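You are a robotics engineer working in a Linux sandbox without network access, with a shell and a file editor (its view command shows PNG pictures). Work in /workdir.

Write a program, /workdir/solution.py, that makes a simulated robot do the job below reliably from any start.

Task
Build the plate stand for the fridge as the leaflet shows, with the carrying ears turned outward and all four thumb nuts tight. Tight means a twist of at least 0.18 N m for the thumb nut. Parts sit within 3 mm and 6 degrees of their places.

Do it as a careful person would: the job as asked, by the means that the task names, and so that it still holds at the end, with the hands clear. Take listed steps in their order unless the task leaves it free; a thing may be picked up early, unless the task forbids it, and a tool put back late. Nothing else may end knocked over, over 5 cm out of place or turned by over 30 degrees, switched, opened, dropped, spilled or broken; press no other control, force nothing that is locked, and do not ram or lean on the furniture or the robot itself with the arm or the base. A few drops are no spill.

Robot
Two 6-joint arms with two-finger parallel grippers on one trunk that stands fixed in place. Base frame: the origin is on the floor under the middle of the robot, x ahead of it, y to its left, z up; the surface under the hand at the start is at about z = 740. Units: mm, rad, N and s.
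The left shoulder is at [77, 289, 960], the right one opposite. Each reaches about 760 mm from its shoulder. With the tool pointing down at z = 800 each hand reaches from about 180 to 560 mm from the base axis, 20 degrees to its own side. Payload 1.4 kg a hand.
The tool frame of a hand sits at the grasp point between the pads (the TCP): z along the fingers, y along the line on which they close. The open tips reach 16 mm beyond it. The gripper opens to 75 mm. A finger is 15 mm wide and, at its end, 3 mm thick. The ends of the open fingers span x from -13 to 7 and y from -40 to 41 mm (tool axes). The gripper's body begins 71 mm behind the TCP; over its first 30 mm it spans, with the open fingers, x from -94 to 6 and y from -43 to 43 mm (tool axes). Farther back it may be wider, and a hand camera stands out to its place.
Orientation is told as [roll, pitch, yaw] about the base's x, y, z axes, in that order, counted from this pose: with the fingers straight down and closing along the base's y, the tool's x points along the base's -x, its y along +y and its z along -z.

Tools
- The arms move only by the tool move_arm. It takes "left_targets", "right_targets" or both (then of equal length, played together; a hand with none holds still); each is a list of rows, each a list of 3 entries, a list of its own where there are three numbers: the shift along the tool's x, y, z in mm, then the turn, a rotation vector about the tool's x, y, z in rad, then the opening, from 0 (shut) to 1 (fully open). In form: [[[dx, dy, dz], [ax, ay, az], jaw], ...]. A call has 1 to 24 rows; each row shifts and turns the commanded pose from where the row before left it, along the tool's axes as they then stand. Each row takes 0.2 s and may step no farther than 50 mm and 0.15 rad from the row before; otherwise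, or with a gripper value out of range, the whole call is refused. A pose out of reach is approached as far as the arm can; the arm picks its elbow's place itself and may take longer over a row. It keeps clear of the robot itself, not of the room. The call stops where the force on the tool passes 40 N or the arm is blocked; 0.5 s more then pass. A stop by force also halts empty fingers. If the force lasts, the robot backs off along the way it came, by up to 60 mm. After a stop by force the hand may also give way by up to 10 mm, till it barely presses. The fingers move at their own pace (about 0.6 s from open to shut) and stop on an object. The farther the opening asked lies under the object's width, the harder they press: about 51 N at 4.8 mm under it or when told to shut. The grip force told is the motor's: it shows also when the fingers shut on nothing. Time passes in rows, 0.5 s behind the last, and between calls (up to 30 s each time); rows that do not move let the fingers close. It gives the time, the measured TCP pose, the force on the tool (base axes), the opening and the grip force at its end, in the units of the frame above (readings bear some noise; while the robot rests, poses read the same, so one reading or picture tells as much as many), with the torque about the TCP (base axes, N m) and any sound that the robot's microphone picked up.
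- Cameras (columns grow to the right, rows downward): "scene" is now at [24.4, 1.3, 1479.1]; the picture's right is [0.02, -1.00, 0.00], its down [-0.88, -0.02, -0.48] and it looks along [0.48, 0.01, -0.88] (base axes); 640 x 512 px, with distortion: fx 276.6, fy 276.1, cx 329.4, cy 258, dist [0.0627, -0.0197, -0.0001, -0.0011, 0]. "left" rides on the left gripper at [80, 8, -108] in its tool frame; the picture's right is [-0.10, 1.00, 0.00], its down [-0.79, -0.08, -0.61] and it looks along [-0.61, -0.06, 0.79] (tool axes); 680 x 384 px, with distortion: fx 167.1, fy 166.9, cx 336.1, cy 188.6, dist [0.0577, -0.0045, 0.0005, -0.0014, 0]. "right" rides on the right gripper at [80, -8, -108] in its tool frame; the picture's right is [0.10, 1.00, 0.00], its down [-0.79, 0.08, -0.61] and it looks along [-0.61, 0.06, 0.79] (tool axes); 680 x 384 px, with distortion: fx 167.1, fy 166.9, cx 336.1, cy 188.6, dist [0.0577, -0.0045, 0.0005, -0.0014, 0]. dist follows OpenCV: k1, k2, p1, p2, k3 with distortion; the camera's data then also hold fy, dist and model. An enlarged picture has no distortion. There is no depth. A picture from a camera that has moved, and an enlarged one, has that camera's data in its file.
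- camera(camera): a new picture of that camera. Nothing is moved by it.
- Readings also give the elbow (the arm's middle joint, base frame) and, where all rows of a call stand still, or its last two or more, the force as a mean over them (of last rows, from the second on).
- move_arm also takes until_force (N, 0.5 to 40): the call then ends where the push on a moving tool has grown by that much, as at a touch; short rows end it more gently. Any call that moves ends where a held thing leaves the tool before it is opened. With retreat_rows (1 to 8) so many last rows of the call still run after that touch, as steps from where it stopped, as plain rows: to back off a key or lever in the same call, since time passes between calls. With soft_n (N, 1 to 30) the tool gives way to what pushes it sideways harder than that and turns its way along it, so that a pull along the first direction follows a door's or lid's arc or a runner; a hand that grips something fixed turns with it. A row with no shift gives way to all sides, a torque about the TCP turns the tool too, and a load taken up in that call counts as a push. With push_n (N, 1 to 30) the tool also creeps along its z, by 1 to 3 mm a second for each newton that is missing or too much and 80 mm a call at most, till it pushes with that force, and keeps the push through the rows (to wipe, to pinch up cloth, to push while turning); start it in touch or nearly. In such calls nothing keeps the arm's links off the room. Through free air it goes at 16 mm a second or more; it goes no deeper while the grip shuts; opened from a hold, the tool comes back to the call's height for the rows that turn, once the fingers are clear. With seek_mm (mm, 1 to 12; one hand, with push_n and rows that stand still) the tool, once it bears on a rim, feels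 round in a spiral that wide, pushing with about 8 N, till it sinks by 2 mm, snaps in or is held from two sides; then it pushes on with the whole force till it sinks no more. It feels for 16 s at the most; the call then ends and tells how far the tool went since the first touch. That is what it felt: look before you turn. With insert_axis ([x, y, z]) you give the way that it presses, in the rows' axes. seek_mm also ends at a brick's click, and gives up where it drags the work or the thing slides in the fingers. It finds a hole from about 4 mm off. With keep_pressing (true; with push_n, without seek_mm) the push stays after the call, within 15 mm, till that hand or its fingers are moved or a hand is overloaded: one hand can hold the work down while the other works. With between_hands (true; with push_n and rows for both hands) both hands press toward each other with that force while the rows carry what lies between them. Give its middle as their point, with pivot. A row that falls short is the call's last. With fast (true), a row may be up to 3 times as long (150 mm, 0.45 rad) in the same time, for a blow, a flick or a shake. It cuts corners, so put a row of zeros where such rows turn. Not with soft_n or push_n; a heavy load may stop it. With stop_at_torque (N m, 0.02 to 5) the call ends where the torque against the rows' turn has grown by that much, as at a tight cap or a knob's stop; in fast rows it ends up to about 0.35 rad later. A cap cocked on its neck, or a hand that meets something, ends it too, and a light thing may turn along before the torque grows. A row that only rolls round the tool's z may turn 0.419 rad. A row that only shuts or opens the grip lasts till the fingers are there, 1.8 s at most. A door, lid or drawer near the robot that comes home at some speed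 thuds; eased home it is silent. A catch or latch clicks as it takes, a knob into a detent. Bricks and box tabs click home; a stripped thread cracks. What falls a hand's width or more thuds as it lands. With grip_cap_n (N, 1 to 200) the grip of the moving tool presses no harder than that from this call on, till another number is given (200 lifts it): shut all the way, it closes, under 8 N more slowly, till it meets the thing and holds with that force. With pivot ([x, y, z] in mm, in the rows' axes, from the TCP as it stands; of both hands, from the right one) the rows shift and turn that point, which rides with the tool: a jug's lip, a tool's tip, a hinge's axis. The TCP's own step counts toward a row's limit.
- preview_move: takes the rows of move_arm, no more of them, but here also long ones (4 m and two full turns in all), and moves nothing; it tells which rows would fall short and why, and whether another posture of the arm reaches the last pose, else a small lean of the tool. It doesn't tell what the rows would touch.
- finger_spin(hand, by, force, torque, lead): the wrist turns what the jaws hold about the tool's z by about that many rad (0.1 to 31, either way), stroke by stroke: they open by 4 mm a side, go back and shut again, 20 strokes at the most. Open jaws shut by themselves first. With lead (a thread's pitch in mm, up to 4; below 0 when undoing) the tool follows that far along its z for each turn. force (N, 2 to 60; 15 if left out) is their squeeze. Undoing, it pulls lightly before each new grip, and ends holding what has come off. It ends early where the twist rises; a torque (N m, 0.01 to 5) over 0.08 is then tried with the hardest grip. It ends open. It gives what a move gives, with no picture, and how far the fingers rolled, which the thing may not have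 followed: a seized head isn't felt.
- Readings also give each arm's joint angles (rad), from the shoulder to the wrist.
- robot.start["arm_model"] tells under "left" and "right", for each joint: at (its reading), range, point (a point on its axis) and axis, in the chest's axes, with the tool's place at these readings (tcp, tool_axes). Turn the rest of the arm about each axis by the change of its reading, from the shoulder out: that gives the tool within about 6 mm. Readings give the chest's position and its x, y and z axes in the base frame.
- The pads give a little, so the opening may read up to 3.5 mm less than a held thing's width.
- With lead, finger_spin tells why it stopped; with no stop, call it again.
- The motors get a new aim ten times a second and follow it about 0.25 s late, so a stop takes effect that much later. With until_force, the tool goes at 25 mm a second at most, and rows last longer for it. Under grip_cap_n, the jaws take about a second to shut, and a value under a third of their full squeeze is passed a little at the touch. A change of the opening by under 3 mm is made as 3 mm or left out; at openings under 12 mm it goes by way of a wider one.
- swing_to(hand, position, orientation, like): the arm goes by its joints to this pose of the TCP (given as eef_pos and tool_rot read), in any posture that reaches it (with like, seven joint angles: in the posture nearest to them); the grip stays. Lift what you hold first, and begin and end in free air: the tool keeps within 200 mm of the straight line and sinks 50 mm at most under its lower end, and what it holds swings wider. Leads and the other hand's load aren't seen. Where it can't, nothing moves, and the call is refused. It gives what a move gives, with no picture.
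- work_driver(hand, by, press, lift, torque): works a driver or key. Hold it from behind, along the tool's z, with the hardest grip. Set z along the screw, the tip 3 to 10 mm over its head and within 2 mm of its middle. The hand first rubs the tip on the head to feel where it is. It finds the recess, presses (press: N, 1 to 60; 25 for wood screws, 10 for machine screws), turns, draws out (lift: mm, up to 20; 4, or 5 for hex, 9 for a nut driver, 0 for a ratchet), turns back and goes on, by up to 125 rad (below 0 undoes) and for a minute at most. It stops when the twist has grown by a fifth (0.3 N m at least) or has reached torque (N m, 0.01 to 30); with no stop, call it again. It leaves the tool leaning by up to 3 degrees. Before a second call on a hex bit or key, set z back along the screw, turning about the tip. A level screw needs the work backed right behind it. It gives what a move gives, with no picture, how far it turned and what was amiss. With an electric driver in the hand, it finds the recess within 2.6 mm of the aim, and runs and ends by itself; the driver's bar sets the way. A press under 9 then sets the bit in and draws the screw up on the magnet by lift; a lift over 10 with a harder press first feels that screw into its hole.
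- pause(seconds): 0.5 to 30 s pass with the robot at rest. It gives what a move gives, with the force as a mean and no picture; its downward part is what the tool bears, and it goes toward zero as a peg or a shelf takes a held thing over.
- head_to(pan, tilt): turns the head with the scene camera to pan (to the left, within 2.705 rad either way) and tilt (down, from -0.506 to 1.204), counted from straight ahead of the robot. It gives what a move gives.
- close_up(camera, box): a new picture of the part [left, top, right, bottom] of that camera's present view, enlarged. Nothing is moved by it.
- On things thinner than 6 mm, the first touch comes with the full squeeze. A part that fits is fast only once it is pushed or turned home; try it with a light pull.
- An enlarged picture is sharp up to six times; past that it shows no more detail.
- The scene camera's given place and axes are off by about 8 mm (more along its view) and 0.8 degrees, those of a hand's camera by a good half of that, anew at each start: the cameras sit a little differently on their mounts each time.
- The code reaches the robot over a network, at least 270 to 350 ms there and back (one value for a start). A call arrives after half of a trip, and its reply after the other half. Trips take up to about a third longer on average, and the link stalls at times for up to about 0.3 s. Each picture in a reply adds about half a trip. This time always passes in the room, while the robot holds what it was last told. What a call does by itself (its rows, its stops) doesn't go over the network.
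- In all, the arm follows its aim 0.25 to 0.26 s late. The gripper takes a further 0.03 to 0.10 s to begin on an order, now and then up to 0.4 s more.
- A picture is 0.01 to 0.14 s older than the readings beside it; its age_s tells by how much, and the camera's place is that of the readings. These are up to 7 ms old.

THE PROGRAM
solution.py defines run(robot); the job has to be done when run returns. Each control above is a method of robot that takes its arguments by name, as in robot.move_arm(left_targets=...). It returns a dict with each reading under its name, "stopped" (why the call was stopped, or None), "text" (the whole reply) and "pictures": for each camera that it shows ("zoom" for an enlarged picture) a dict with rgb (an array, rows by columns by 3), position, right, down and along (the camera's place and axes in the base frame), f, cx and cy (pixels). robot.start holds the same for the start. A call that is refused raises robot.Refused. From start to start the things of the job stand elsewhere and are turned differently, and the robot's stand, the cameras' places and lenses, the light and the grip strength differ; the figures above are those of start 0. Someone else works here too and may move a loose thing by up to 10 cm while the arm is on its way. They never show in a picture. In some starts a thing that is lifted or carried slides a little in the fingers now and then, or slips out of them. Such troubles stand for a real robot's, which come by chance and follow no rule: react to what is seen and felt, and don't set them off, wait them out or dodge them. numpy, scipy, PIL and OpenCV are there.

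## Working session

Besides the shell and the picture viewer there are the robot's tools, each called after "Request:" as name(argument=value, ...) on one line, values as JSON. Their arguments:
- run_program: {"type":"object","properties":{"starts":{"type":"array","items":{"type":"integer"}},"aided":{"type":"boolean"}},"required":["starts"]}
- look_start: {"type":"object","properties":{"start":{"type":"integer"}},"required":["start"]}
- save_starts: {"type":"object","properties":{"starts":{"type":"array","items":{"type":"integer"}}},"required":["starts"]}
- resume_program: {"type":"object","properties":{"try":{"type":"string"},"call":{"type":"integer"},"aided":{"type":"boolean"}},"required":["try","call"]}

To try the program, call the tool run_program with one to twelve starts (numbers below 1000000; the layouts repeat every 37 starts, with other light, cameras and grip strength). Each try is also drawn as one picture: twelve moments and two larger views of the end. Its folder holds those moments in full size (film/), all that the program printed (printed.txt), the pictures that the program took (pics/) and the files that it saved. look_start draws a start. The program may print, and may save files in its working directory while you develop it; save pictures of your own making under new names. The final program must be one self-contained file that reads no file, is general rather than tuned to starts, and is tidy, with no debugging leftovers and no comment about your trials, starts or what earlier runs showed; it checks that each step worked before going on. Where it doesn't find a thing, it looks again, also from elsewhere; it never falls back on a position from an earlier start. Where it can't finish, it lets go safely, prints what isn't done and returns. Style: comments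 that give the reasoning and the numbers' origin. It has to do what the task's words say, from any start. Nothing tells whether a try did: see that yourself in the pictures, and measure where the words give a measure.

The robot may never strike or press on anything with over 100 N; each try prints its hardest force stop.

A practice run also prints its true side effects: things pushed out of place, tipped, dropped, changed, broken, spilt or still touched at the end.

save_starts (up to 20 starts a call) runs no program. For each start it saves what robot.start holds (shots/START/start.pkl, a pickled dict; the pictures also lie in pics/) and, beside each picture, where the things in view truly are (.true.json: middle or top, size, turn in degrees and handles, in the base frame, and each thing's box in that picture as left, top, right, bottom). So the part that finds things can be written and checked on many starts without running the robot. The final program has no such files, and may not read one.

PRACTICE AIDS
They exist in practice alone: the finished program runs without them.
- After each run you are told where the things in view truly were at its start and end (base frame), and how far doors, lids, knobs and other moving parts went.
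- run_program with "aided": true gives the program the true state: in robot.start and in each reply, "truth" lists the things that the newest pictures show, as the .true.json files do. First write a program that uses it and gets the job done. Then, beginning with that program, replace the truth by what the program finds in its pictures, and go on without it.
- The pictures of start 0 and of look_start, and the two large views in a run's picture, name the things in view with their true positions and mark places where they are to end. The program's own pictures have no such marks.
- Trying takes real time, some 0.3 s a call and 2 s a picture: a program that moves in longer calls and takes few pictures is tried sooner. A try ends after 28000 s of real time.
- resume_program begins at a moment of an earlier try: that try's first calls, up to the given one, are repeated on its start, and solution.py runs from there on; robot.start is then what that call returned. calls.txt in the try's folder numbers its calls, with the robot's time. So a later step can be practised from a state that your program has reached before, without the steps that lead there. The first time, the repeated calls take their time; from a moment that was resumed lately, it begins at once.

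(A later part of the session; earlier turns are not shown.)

```bash
cd /workdir && cat p/80_job.py
```

```text
# --------------------------------------------------------------------------------------- job

PITCH = 1.25  # of the rods' M8 thread
RUN_DOWN = 38.5  # from the thread's start, a nut needs six turns to get to its ear (rad)
TIGHT = 0.18  # as the task asks (N m)
TWIST_DOUBT = 0.1  # by how much friction and noise can make a twist read too high
NUT_OPEN = 38.0  # the jaws' opening between strokes
OFF_NUT = 24.0  # raised by this much from a nut, the fingertips are 1 cm over the rod's end
STRIKE = 0.3  # what a sighting loses in sureness for each closer look that doesn't bear it out
HOVER = 5.0  # a part is lined up this far over the rod's end
STAND_POINTS = np.array([(1.12 * x, 1.65 * y, 0) for x, y in RODS] + [(x, y, ROD_TOP) for x, y in RODS])


def park_pose(arm):
    """Up and to the side, out of the head camera's view of the table."""
    return shift(330, 400 * arm.sign, 1170) @ turn(2, 0.3 * arm.sign) @ turn(1, -1.1) @ DOWN


class Job:
    def __init__(self, robot):
        self.rig = Rig(robot)
        self.cal, self.arms = self.rig.cal, self.rig.arms
        self.chart = None
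        self.parts = []  # the loose ones
        self.seated = []  # (kind, pose in the stand's frame)
        self.lined_up = None  # (arm, kind, place) while a part is over its rods
        self.started, self.to_turn = None, 0.0  # the place of a nut that isn't tight yet, and how far it has to go
        self.failed = []  # where a tool was to take a part or to put it in, when that came to nothing
        self.ghosts = []  # where a part seemed to be, but wasn't on a closer look
        self.homes = {}  # for each kind, round what point its parts lay at first
        self.searched = []  # the places at which a hand's camera has looked for missing parts
        self.surveyed = False  # whether nothing has been taken away since the head camera's last look

    # ---- what is where

    @property
    def group(self):
        return [(STAND.body, np.eye(4))] + [(kind.body, Y) for kind, Y in self.seated]

    @property
    def wanted(self):
        """How many parts of each kind must lie about."""
        gone = [kind for kind, _ in self.seated] + [arm.part.kind for arm in self.arms if arm.part]
        return {kind: count - gone.count(kind) for kind, count in KIT.items()}

    def stand_things(self):
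        return [(body, self.cal.stand() @ Y) for body, Y in self.group]

    def loose(self, without=None):
        return [part.thing for part in self.parts if part is not without]

    def room(self, arm=None, without=None):
        other = arm and self.rig.other(arm)
        things = self.stand_things() + self.loose(without) + (self.in_hand(other) if arm else [])
        return Room(self.chart, things, other, failed=self.failed)

    def in_hand(self, arm):
        return [(arm.part.kind.body, arm.pose @ inv(arm.hold))] if arm.part else []

    def take_in_stand(self, name, q, view, fit):
        if not self.cal.saw_stand(name, q, view.camera, fit):
            self.cal.move_stand(fit.X)
            self.cal.saw_stand(name, q, view.camera, fit)

    def survey(self):
        """Parks the arms and finds the stand and the loose parts with the head camera."""
        for arm in self.arms:
            self.park(arm)
        picture = self.rig.overview()
        view = self.rig.scene_view(picture)
        fit = view.fit(self.group, self.cal.stand(), LEVEL, others=self.loose()) if self.chart else None
        if fit is None or fit.good < SURE:
            fit = max(filter(None, (fit, find_stand(view, self.group[1:]))), key=lambda f: f.good)
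            if fit.good < LIKELY:
                raise Trouble("the base isn't to be seen")
            self.cal.move_stand(fit.X)
        self.take_in_stand("scene", None, view, fit)
        view = self.rig.scene_view(picture)
        self.chart = Chart(view, self.stand_things() + self.loose())
        more = {kind: count + (count > 0) * sum(g.kind is kind for g in self.ghosts) for kind, count in self.wanted.items()}
        found = search(view, self.chart, self.cal.stand(), self.stand_things(), more)
        for part in found:
            part.good -= STRIKE * sum(map(part.is_near, self.ghosts))
        # What a hand's camera has seen is known better.
        close = [part for part in self.parts if part.close]
        found = [part for part in found if not any(map(part.is_near, close))]
        missed = [part for part in self.parts if not any(map(part.is_near, close + found))]
        for part in missed:
            # One that no longer shows is doubtful, unless the stand hides it now.
            if view.hidden(put(part.X, part.kind.corners), self.stand_things(), 3).mean() < 0.3:
                part.good = min(part.good, LIKELY) - 0.02
        self.keep(close + found + missed)
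        self.chart, self.surveyed = Chart(view, self.stand_things() + self.loose()), True

    def keep(self, parts):
        """Takes the surest so many of each kind for the loose parts."""
        parts = sorted((p for p in parts if p.good > DOUBTFUL), key=lambda p: (not p.close, -p.good))
        self.parts = [part for kind, count in self.wanted.items() for part in [p for p in parts if p.kind is kind][:count]]
        for kind in {part.kind for part in self.parts} - self.homes.keys():
            self.homes[kind] = np.median([p.centre for p in self.parts if p.kind is kind], axis=0)

    def outlooks(self, target, distances):
        """All (arm, tool pose, camera's place) from which a hand's camera has a point in view."""
        room = self.room()
        return [(arm, T, put(T, self.cal.mounts[arm.side][:3, 3]))
                for arm in self.arms for distance in distances for T in viewpoints(room, arm, target, distance)[1]]

    def look_closer(self, kind, target):
        """Finds the parts of a kind round a point anew, with a hand's camera from as nearly above as it can get."""
        square = np.array([(x, y, 0) for x in (-1, 0, 1) for y in (-1, 0, 1)])
        screens = self.stand_things() + [p.thing for p in self.parts if norm(p.centre - target) > 20]

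        def cost(option):
            arm, T, eye = option
            return np.arccos(unit(eye - target)[2]) + norm(eye - target) / 400 + angle_between(T, park_pose(arm)) / 8 \
                + 3 * np.mean(hidden(eye, target + 15 * square, screens, 3) | hidden(eye, target + 50 * square, [MOUNT], 3))

        options = self.outlooks(target, (220, 300, 400))
        if not options:
            return
        arm, T, _ = min(options, key=cost)
        self.go(arm, T, FULL)
        view = self.rig.look(arm, target + 110 * square, 200)
        for part in (p for p in self.parts if p.kind is kind):
            corners, others = put(part.X, kind.corners), [MOUNT, *self.stand_things(), *self.loose(part)]
            if np.mean(view.inside(view.pixels(corners)) & ~view.hidden(corners, others + view.screens, 3)) > 0.6:
                X, good = find_again(view, part, others, thorough=True)
                if good > SEEN:
                    part.X, part.good, part.close = X, max(good, part.good), True
                elif not part.close:
                    part.good -= STRIKE
                    self.ghosts.append(part)
        known = [p for p in self.parts if p.kind is not kind or p.close or p.good > SURE]
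        lacking = self.wanted[kind] - sum(p.kind is kind for p in known)
        found = search(view, self.chart, self.cal.stand(), self.stand_things() + [p.thing for p in known], {kind: lacking})
        found = [Part(kind, p.X, p.good, close=True) for p in found if p.good > SEEN and not any(map(p.is_near, known))]
        self.keep(found + [p for p in self.parts if not any(map(p.is_near, found))])

    def hunt(self, kind):
        """Looks closer at the table, piece by piece, till a part of a kind shows that way. False if none does.

        First come the place where such parts lay, and what the stand and the mounting plate hide from the head.
        """
        targets = np.array([(x, y, TABLE) for x in (200, 345, 495, 660) for y in np.arange(-480, 481, 160)])
        home = self.homes.get(kind, self.cal.stand()[:3, 3])
        likely = np.array([self.cal.stand()[:3, 3] + (120, 0, 0), home, (170, home[1], TABLE)])
        known = [part for part in self.parts if part.close]
        for target in targets[norm(targets[:, None] - likely, axis=2).min(1).argsort()]:
            if not any(norm(target - place) < 5 for place in self.searched):
                self.searched.append(target)
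                self.look_closer(kind, target)
                if any(part.close and part not in known for part in self.parts):
                    return True
        return False

    def take_stock(self):
        """Finds what the head camera doesn't show well, and frees what lies by the mounting plate, before the stand comes near."""
        for kind, count in self.wanted.items():
            for part in [p for p in self.parts if p.kind is kind and p.good < LIKELY]:
                self.look_closer(kind, part.centre)
            while sum(p.kind is kind and p.good >= LIKELY for p in self.parts) < count and self.hunt(kind):
                pass
            self.searched = []
        for _ in range(3):
            caught = [p for p in self.parts if p.close and p.centre[0] < 230 and not can_take(Room(self.chart, []), self.arms, p)]
            if not any(map(self.shove, caught)):
                break

    def see_stand(self, arm, view=None, also=()):
        """The stand's pose as a hand's camera sees it now."""
        view = view or self.rig.look(arm, put(self.cal.stand(), STAND_POINTS))
        others = [*also, *self.in_hand(arm), *hand_at(self.rig.other(arm).pose, self.rig.other(arm).opening)]
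        fit = find_stand_again(view, self.group[1:], self.cal.stand(), others)
        if fit.good < LIKELY:
            raise Trouble("the base isn't where it was")
        # The parts in it have play, so the last word goes to its board and rods, if enough of them shows.
        whole = fit.X
        others += [(body, whole @ Y) for body, Y in self.group[1:]]
        fit = view.fit(self.group[:1], whole, (3, 3, 3, 0.01, 0.01, 0.01), others=others, widths=(3, 2, 2))
        if fit.count < 30:
            return whole
        self.take_in_stand(arm.side, arm.read, view, fit)
        moved = self.cal.camera(arm.side, arm.read) @ inv(view.camera)
        fit = view.fit(self.group[:1], fit.X, (1, 1, 1, 0.002, 0.002, 0.002), inv(moved) @ self.cal.stand(), others=others, widths=(2, 2))
        view.move(moved)
        return moved @ fit.X

    def see_part(self, arm, part):
        """Finds a loose part, and those next to it, anew in a hand's camera."""
        reach = part.centre + np.clip(0.7 * part.kind.size, 30, 45) * np.vstack([np.eye(3), -np.eye(3)])
        view = self.rig.look(arm, np.vstack([put(part.X, part.kind.corners), reach]), 120)
        near = [p for p in self.parts if p is not part and norm(p.centre - part.centre) < 70]
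        for p in near:
            X, good = find_again(view, p, [MOUNT, *self.stand_things(), *self.loose(p)], thorough=False)
            if good > SURE:
                p.X, p.close = X, False
        others = self.stand_things() + self.loose(part)
        X, good = find_again(view, part, [MOUNT, *others], thorough=True)
        if good < SEEN:
            # It may lie farther off than that looks.
            for found in search(view, self.chart, self.cal.stand(), others, {part.kind: 1}):
                if found.good > good and not any(found.is_near(p) for p in self.parts if p is not part):
                    X, good = found.X, found.good
        if good < (SEEN if part.kind is NUT else LIKELY):
            self.parts.remove(part)
            self.ghosts.append(part)
            raise Trouble(f"the {part.kind.name} isn't where it was")
        part.X, part.close = X, True

    def see_hold(self, arm):
        """Measures how a part sits in the fingers."""
        self.check_hold(arm)
        kind, tool = arm.part.kind, arm.pose
        view = self.rig.look(arm, put(tool @ inv(arm.hold), kind.corners), 130)
        fit = find_held(view, kind, tool, arm.hold)
        arm.hold = inv(fit.X) @ tool
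        return fit

    def holds(self, arm, askew=0.0):
        # The pads give, so a held thing may read up to 3.5 mm thin.
        return -4.5 < arm.opening - arm.grip.width < 3 + askew

    def check_hold(self, arm, askew=0.0):
        if not self.holds(arm, askew):
            name, arm.part = arm.part.kind.name, None
            raise Trouble(f"the {name} isn't in the hand as it should be")

    # ---- moves

    def go(self, arm, T, opening=None):
        """Takes a hand to T by a free way, once the other one is out of the way."""
        other = self.rig.other(arm)
        if other.jaw > 0 or other.part:
            self.park(other)
        self.travel(arm, T, opening)

    def travel(self, arm, T, opening=None):
        self.rig.get_in_step(arm)
        if opening is not None:
            arm.jaw = min(opening, FULL)
        goal = arm.solve(T)
        postures = None if np.isnan(goal).any() else self.room(arm).route(arm, goal)
        if postures is None:
            raise Trouble(f"the {arm.side} hand has no free way")
        arm.way_out = None
        self.rig.follow({arm: arm.sweep(postures)}, free=True)
        arm.way_out = T

    def park(self, arm):
        if norm((arm.pose - park_pose(arm))[:3, 3]) > 40:
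            self.travel(arm, park_pose(arm))

    def straight(self, arm, T, step=15.0, free=False):
        self.rig.follow({arm: arm.line(T, step)}, free)

    def approach(self, arm, T):
        """Goes straight to T in two moves; the first shows how the joints lag on this way."""
        near = T.copy()
        near[:3, 3] += 0.45 * (arm.pose - T)[:3, 3]
        self.straight(arm, near, free=True)
        self.straight(arm, T, 10)
        miss = (T - arm.pose)[:3, 3]
        if 3.5 < norm(miss) < 12:
            # Stretched far out, the joints have more friction than was learnt.
            self.straight(arm, shift(*miss) @ T, 4)
        if norm((arm.pose - T)[:3, 3]) > 9:
            arm.in_step = False
            raise Trouble(f"the {arm.side} hand doesn't get to its grip")

    def begin(self):
        for arm in self.arms:
            self.rig.get_in_step(arm)
            # The hands start over the rods. Tipping them outward as they rise keeps them in reach.
            T = turn(1, -0.4) @ arm.pose
            T[:3, 3] = arm.pose[:3, 3] + (30, 0, 50)
            self.rig.follow({arm: arm.sweep([arm.solve(T), arm.solve(park_pose(arm))])}, free=True)
        self.rig.call("head_to", pan=0.0, tilt=1.03)

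    def calibrate(self, arm):
        """Shows a hand's camera the stand from four postures that differ as much as they can."""
        q, T = viewpoints(self.room(), arm, put(self.cal.stand(), (0, 0, 80)), 340)
        lens, chosen, pictures = self.rig.lenses[arm.side], [], []
        novelty = -norm(q - np.median(q, axis=0), axis=1)
        while len(chosen) < 4:
< truncated lines 285-562 >
...path = arm.solve(np.array(poses) @ arm.hold)
        if np.isnan(path).any():
            raise Trouble(f"the {arm.side} hand's way is out of reach")
        self.rig.follow({arm: path})

    def seat(self, arm, plan):
        """Lines the held part up over its rods, lowers it and lets go."""
        kind, planned = arm.part.kind, self.cal.stand()
        Y = inv(planned) @ plan["part"]
        top = BOSS_TOP if kind is RING else ROD_TOP
        entry = top - Y[2, 3]
        self.go(arm, shift(z=plan["clear"]) @ plan["part"] @ arm.hold)
        self.lined_up, amend = (arm, kind, Y), np.zeros(3)
        self.see_hold(arm)
        stand = self.see_stand(arm)
        if norm(put(stand, STAND_POINTS) - put(planned, STAND_POINTS), axis=1).max() > 12:
            raise Trouble("the base has been moved")

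        def over(height):
            return stand @ shift(*amend) @ shift(z=height) @ Y @ arm.hold

        for radius in (1.2, 2.0, 3.0, 2.0, 3.0):
            self.straight(arm, over(entry + HOVER), 12, free=True)
            stand = self.see_stand(arm)
            arm.way_out = over(plan["clear"])
            # The arm gives about 1 mm for each newton, so 6 mm too deep is a light touch.
            self.feel_down(arm, over(entry - (10 if kind is NUT else 6)) @ inv(arm.hold), radius)
            if kind is not NUT:
                self.straight(arm, over(max(entry - 12, -2)), 4)
            self.cal.move_stand(self.cal.stand(), 1)
            self.see_hold(arm)
            stand = self.see_stand(arm)
            holes = put(inv(stand) @ arm.pose @ inv(arm.hold), kind.holes)
            # A hole that is lower than the rod's end, and not beside the rod, is on it.
            near = norm((holes - put(Y, kind.holes))[:, :2], axis=1).max() < 6
            if near and holes[:, 2].max() - amend[2] < top - {RING: 2.5, NUT: 3.5}.get(kind, 6):
                break
            if near and kind in (SHORT, LONG, NUT):
                # It bears on the rod's end. That tells its distance from the camera better than its size does.
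                ray = holes[0] - (inv(stand) @ self.cal.camera(arm.side, arm.read))[:3, 3]
                amend = ray * np.clip(holes[0, 2] - top, -2, 5) / min(ray[2], -0.6 * norm(ray))
            self.straight(arm, over(entry + HOVER + 8), 8)
            self.see_hold(arm)
        else:
            raise Trouble(f"the {kind.name} doesn't go on")
        if kind is NUT:
            self.has_seated(kind, Y)
            arm.part = None
            return self.screw(arm, arm.pose @ inv(arm.hold))
        self.lower(arm, plan, over(0), Y)

    def lower(self, arm, plan, home, Y):
        """Takes a part that is on its rods down to its place Y, where the tool is at `home`, and lets go."""
        part, hold, height = arm.part, arm.hold, np.inf
        before = plan["before"] @ inv(plan["tool"]) @ shift(z=plan["drop"]) @ home
        for attempt in range(3):
            if attempt:
                # It hangs on its rods: the hand goes back to it the way it left.
                self.parts.append(Part(part.kind, self.cal.stand() @ shift(z=height) @ Y))
                try:
                    self.go(arm, before, arm.grip.width + 9)
                finally:
                    self.parts.pop()
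                self.approach(arm, shift(z=max(height, plan["drop"])) @ home)
                self.rig.set_jaws({arm: 0})
                self.has_taken(arm, part, arm.grip.as_held(hold), arm.pose)
            # A sleeve's chamfer leads it over the rod's shoulder; a flat part has to feel its way.
            for radius in (1.2, 2.0, 3.0) * (len(part.kind.holes) > 1 or attempt > 0):
                T = shift(z=max(plan["drop"] - 3, min(SHOULDER - Y[2, 3], height) - 6)) @ home
                self.feel_down(arm, T @ inv(arm.hold), radius)
                if (arm.pose - T)[2, 3] < 4.5:
                    break
            self.straight(arm, shift(z=plan["drop"] - 1) @ home, 10)
            self.let_go(arm, before)
            height = self.height_in_stand(arm, part.kind, Y)
            if height is None:
                raise Trouble(f"the {part.kind.name} isn't in its place")
            # The camera tells a height to 2.5 mm.
            if height < 2.5 + attempt:
                return self.has_seated(part.kind, Y)
        raise Trouble(f"the {part.kind.name} is stuck on its way down")

    def has_seated(self, kind, Y):
        self.seated.append((kind, Y))
        self.lined_up, self.searched = None, []
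        if kind is NUT:
            self.started, self.to_turn = Y, RUN_DOWN

    def see_seat(self, arm, kind, Y):
        """How high over its place a hand's camera shows a part from where it is; None if it isn't there."""
        X = self.see_stand(arm, also=[(kind.body, self.cal.stand() @ Y)]) @ Y
        view = self.rig.look(arm, put(X, kind.corners), 130)
        # It may also have caught on the boss or on the rod's shoulder.
        for caught in (0, (BOSS_TOP if kind is RING else SHOULDER) - Y[2, 3]):
            fit = view.fit([(kind.body, np.eye(4))], shift(z=caught) @ X, (1, 1, 3, 0.01, 0.01, 0.01),
                           others=self.stand_things(), widths=(8, 6, 4, 3, 2, 2))
            # Besides its play on the rod, a part seems up to 4 mm off along the line of sight.
            off = kind.centre(fit.X) - kind.centre(X)
            if fit.count > 40 and fit.good > (SURE if caught else LIKELY) and norm(off[:2]) < 5.5 and off[2] > -5:
                return off[2]
        return None

    def height_in_stand(self, arm, kind, Y, look_here=True):
        """Looks for a part at its place; if it doesn't show, then also from the three sides that show most of it."""
        self.cal.move_stand(self.cal.stand(), 1)
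        height = self.see_seat(arm, kind, Y) if look_here else None
        if height is not None:
            return height
        X, things = self.cal.stand() @ Y, self.stand_things()
        self.parts.append(Part(kind, X))
        try:
            lookers, poses, eyes = zip(*self.outlooks(kind.centre(X), (220, 280, 340)))
            eyes = np.array(eyes)
            shown = np.array([np.mean(~hidden(eye, put(X, kind.corners), things, -0.5)) for eye in eyes])
            # From straight above, a part's height doesn't show. Near by and with the same hand is best.
            shown -= 0.5 * unit(eyes - kind.centre(X))[:, 2] ** 4 + norm(eyes - kind.centre(X), axis=1) / 1000
            shown -= [0.1 * (looker is not arm) for looker in lookers]
            for _ in range(3):
                k = shown.argmax()
                self.go(lookers[k], poses[k], FULL)
                height = self.see_seat(lookers[k], kind, Y)
                if height is not None:
                    break
                shown -= ramp(norm(eyes - eyes[k], axis=1), 200, 0)
            return height
        finally:
            self.parts.pop()

    # ---- nuts

    def see_nut(self, arm, X):
        """The nut between the fingers anew; it stays upright and turned as X is."""
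        view = self.rig.look(arm, put(X, NUT.corners), 130)
        fit = find_held(view, NUT, arm.pose, inv(X) @ arm.pose)
        if fit.good < LIKELY or abs(arm.opening - NUT.grips[0].width) > 4.5:
            raise Trouble("the fingers have lost the nut")
        return shift(*(NUT.centre(fit.X) - NUT.centre(X))) @ X

    def turn_nut(self, arm, X, at, start, end, squeeze):
        """Goes back from an angle to the start with open jaws, grips the nut at X, and turns it clockwise to the end."""
        path, jaws = [], []
        if start != at:
            back = rolling(arm, X, at, start, 0.42)
            path, jaws = [arm.q, *back, back[-1], back[-1]], [NUT_OPEN] * (len(back) + 2)
        # Leading it down by half a millimetre more for each rad makes the thread catch.
        forth = rolling(arm, X, start, end, 0.33, (PITCH / (2 * np.pi) + 0.5) * (end - start))
        self.rig.follow({arm: np.vstack([*path, forth])}, jaws=jaws + [0], fast=True, grip_cap_n=squeeze)

    def tighten(self, arm, X, at, start):
        """Turns on with the full grip in small steps; tells the greatest twist, and the angle reached.

        On a tight nut the pads slip at 0.1 to 0.6 N m, by where they are on its twelve flats,
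        so the steps go on for a good flat. Each adds 0.15 N m at most.
        """
        most = 0.0
        for _ in range(13):
            self.turn_nut(arm, X, at, start, start + 0.05, 200)
            at = start = start + 0.05
            most = max(most, arm.torque - TWIST_DOUBT)
            if most > 1.5 * TIGHT:
                break
        return most, at

    def screw(self, arm, X):
        """Runs the nut at X, which the fingers are on, down its rod and tightens it."""
        X = upright(X)
        arm.way_out = shift(z=OFF_NUT) @ X @ NUT.grips[0].held
        (first, last), at, start = stroke(arm, X), 0.0, 0.0
        for _ in range(6):
            while self.to_turn > 0:
                # So light a grip just slips when the nut gets home.
                self.turn_nut(arm, X, at, start, last, 10)
                self.to_turn -= last - start
                X, at, start = self.see_nut(arm, X), last, first
            most, at = self.tighten(arm, X, at, max(first, (first + last) / 2 - 0.35))
            height = (inv(self.see_stand(arm) @ self.started) @ X)[2, 3]
            if most > TIGHT:
                break
            self.to_turn, start = max(4.0, (height - 2) * 2 * np.pi / PITCH), first
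        self.rig.set_jaws({arm: NUT_OPEN})
        arm.way_out = shift(z=OFF_NUT) @ arm.pose
        self.straight(arm, arm.way_out, 12)
        # The camera tells a nut's height to 2.5 mm.
        if most < TIGHT or height > 4:
            raise Trouble("a nut doesn't get tight on its ear")
        self.started, self.searched = None, []
        print(f"A thumb nut is tight, with a twist of {most:.2f} N m or more.")

    def screw_anew(self):
        """Takes hold of the nut that has been started, if it is still on its rod, and goes on with it."""
        Y, grip = self.started, NUT.grips[0]
        rest = [(kind, place) for kind, place in self.seated if place is not Y]
        things = [(STAND.body, self.cal.stand())] + [(kind.body, self.cal.stand() @ place) for kind, place in rest]
        ways = {arm: fits(Room(self.chart, things + self.loose()), arm, NUT, self.cal.stand(), Y, [grip]) for arm in self.arms}
        arm = min(ways, key=lambda arm: ways[arm].cost[0])
        if np.isinf(ways[arm].cost[0]):
            raise Trouble("no hand gets at a nut that isn't tight")
        X = ways[arm][0]["part"]
        self.go(arm, shift(z=OFF_NUT + 6) @ X @ grip.held, NUT_OPEN)
        X = shift(z=3) @ self.see_stand(arm) @ inv(self.cal.stand()) @ X
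        fit = find_in_air(self.rig.look(arm, put(X, NUT.corners), 130), NUT, X, [])
        if fit.good < SEEN:
            self.seated, self.started = rest, None
            raise Trouble("a nut has come off its rod")
        X = shift(*(NUT.centre(fit.X) - NUT.centre(X))) @ X
        self.approach(arm, X @ grip.held)
        self.rig.set_jaws({arm: 0}, 10)
        self.screw(arm, X)

    # ---- the whole

    def open_places(self, kind, places):
        """Those of a step's places that are still empty."""
        return [place for place in places
                if not any(k is kind and norm(kind.centre(Y) - kind.centre(place)) < 5 for k, Y in self.seated)]

    def back_out(self):
        """Takes the hands straight out of whatever they are in; only a well held part comes along."""
        for arm in self.arms:
            if arm.part and not self.holds(arm):
                arm.part = None
            if not arm.part and arm.jaw == 0:
                self.rig.set_jaws({arm: max(arm.opening, arm.grip.width if arm.grip else 0) + 10})
            if arm.way_out is not None and apart(arm.way_out, arm.pose) > 10:
                T, arm.way_out = arm.way_out, None
                self.straight(arm, T, 10)

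    def recover(self):
        """After a step has gone wrong: looks at the table anew and empties the hands."""
        self.back_out()
        self.survey()
        for arm in self.arms:
            if arm.part:
                self.lined_up = None
                self.put_down(arm, [(spot, 0.0) for spot in spots(self.room(), arm.part.kind, 20)] + [(arm.part, 30.0)])
        if self.lined_up:
            # A part that has slipped out over its rod may have slid into its place.
            (arm, kind, Y), self.lined_up = self.lined_up, None
            height = 0.0 if kind is NUT else self.height_in_stand(arm, kind, Y, look_here=False)
            if height is not None and height < 4:
                self.has_seated(kind, Y)
                self.survey()
            elif height is not None:
                # It hangs at the rod's end, from where it can be lifted off like any loose part.
                self.keep([Part(kind, shift(z=height) @ self.cal.stand() @ Y, close=True), *self.parts])

    def persist(self, step, *arguments):
        """Does a step, anew after each setback."""
        for attempt in range(6):
            try:
                if attempt:
                    self.recover()
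                return step(*arguments)
            except SETBACKS as setback:
                last = setback
        raise last

    def assemble(self):
        for kind, places in STEPS:
            if self.open_places(kind, places) and kind in (RING, BAR, NUT):
                self.persist(self.survey)
            # Enough for each part to need two stops, a search and its way cleared.
            for _ in range(8 * len(places) + 20):
                if not self.open_places(kind, places) and self.started is None:
                    break
                self.persist(self.advance, kind, places)
            else:
                raise Trouble(f"the {kind.name} gets no nearer to its place")

    def build(self):
        try:
            self.persist(self.begin)
            self.persist(self.survey)
            for arm in self.arms:
                self.persist(self.calibrate, arm)
            self.persist(self.take_stock)
            self.assemble()
            self.persist(self.survey)
        except SETBACKS as setback:
            self.give_up(setback)
        else:
            print("The plate stand is built, and its four thumb nuts are tight.")

    def give_up(self, setback):
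        """Puts down what is held, takes the hands away, and tells what is left to do."""
        self.lined_up = None
        for step in (self.recover, self.back_out, *(functools.partial(self.park, arm) for arm in self.arms)):
            with contextlib.suppress(*SETBACKS):
                step()
        left = [f"{len(self.open_places(*step))} x {step[0].name}" for step in STEPS if self.open_places(*step)]
        print(f"Not finished, as {setback}. Still to fit: {', '.join(left) or 'nothing'}.",
              "One nut isn't tight." * (self.started is not None))


def run(robot):
    Job(robot).build()
```

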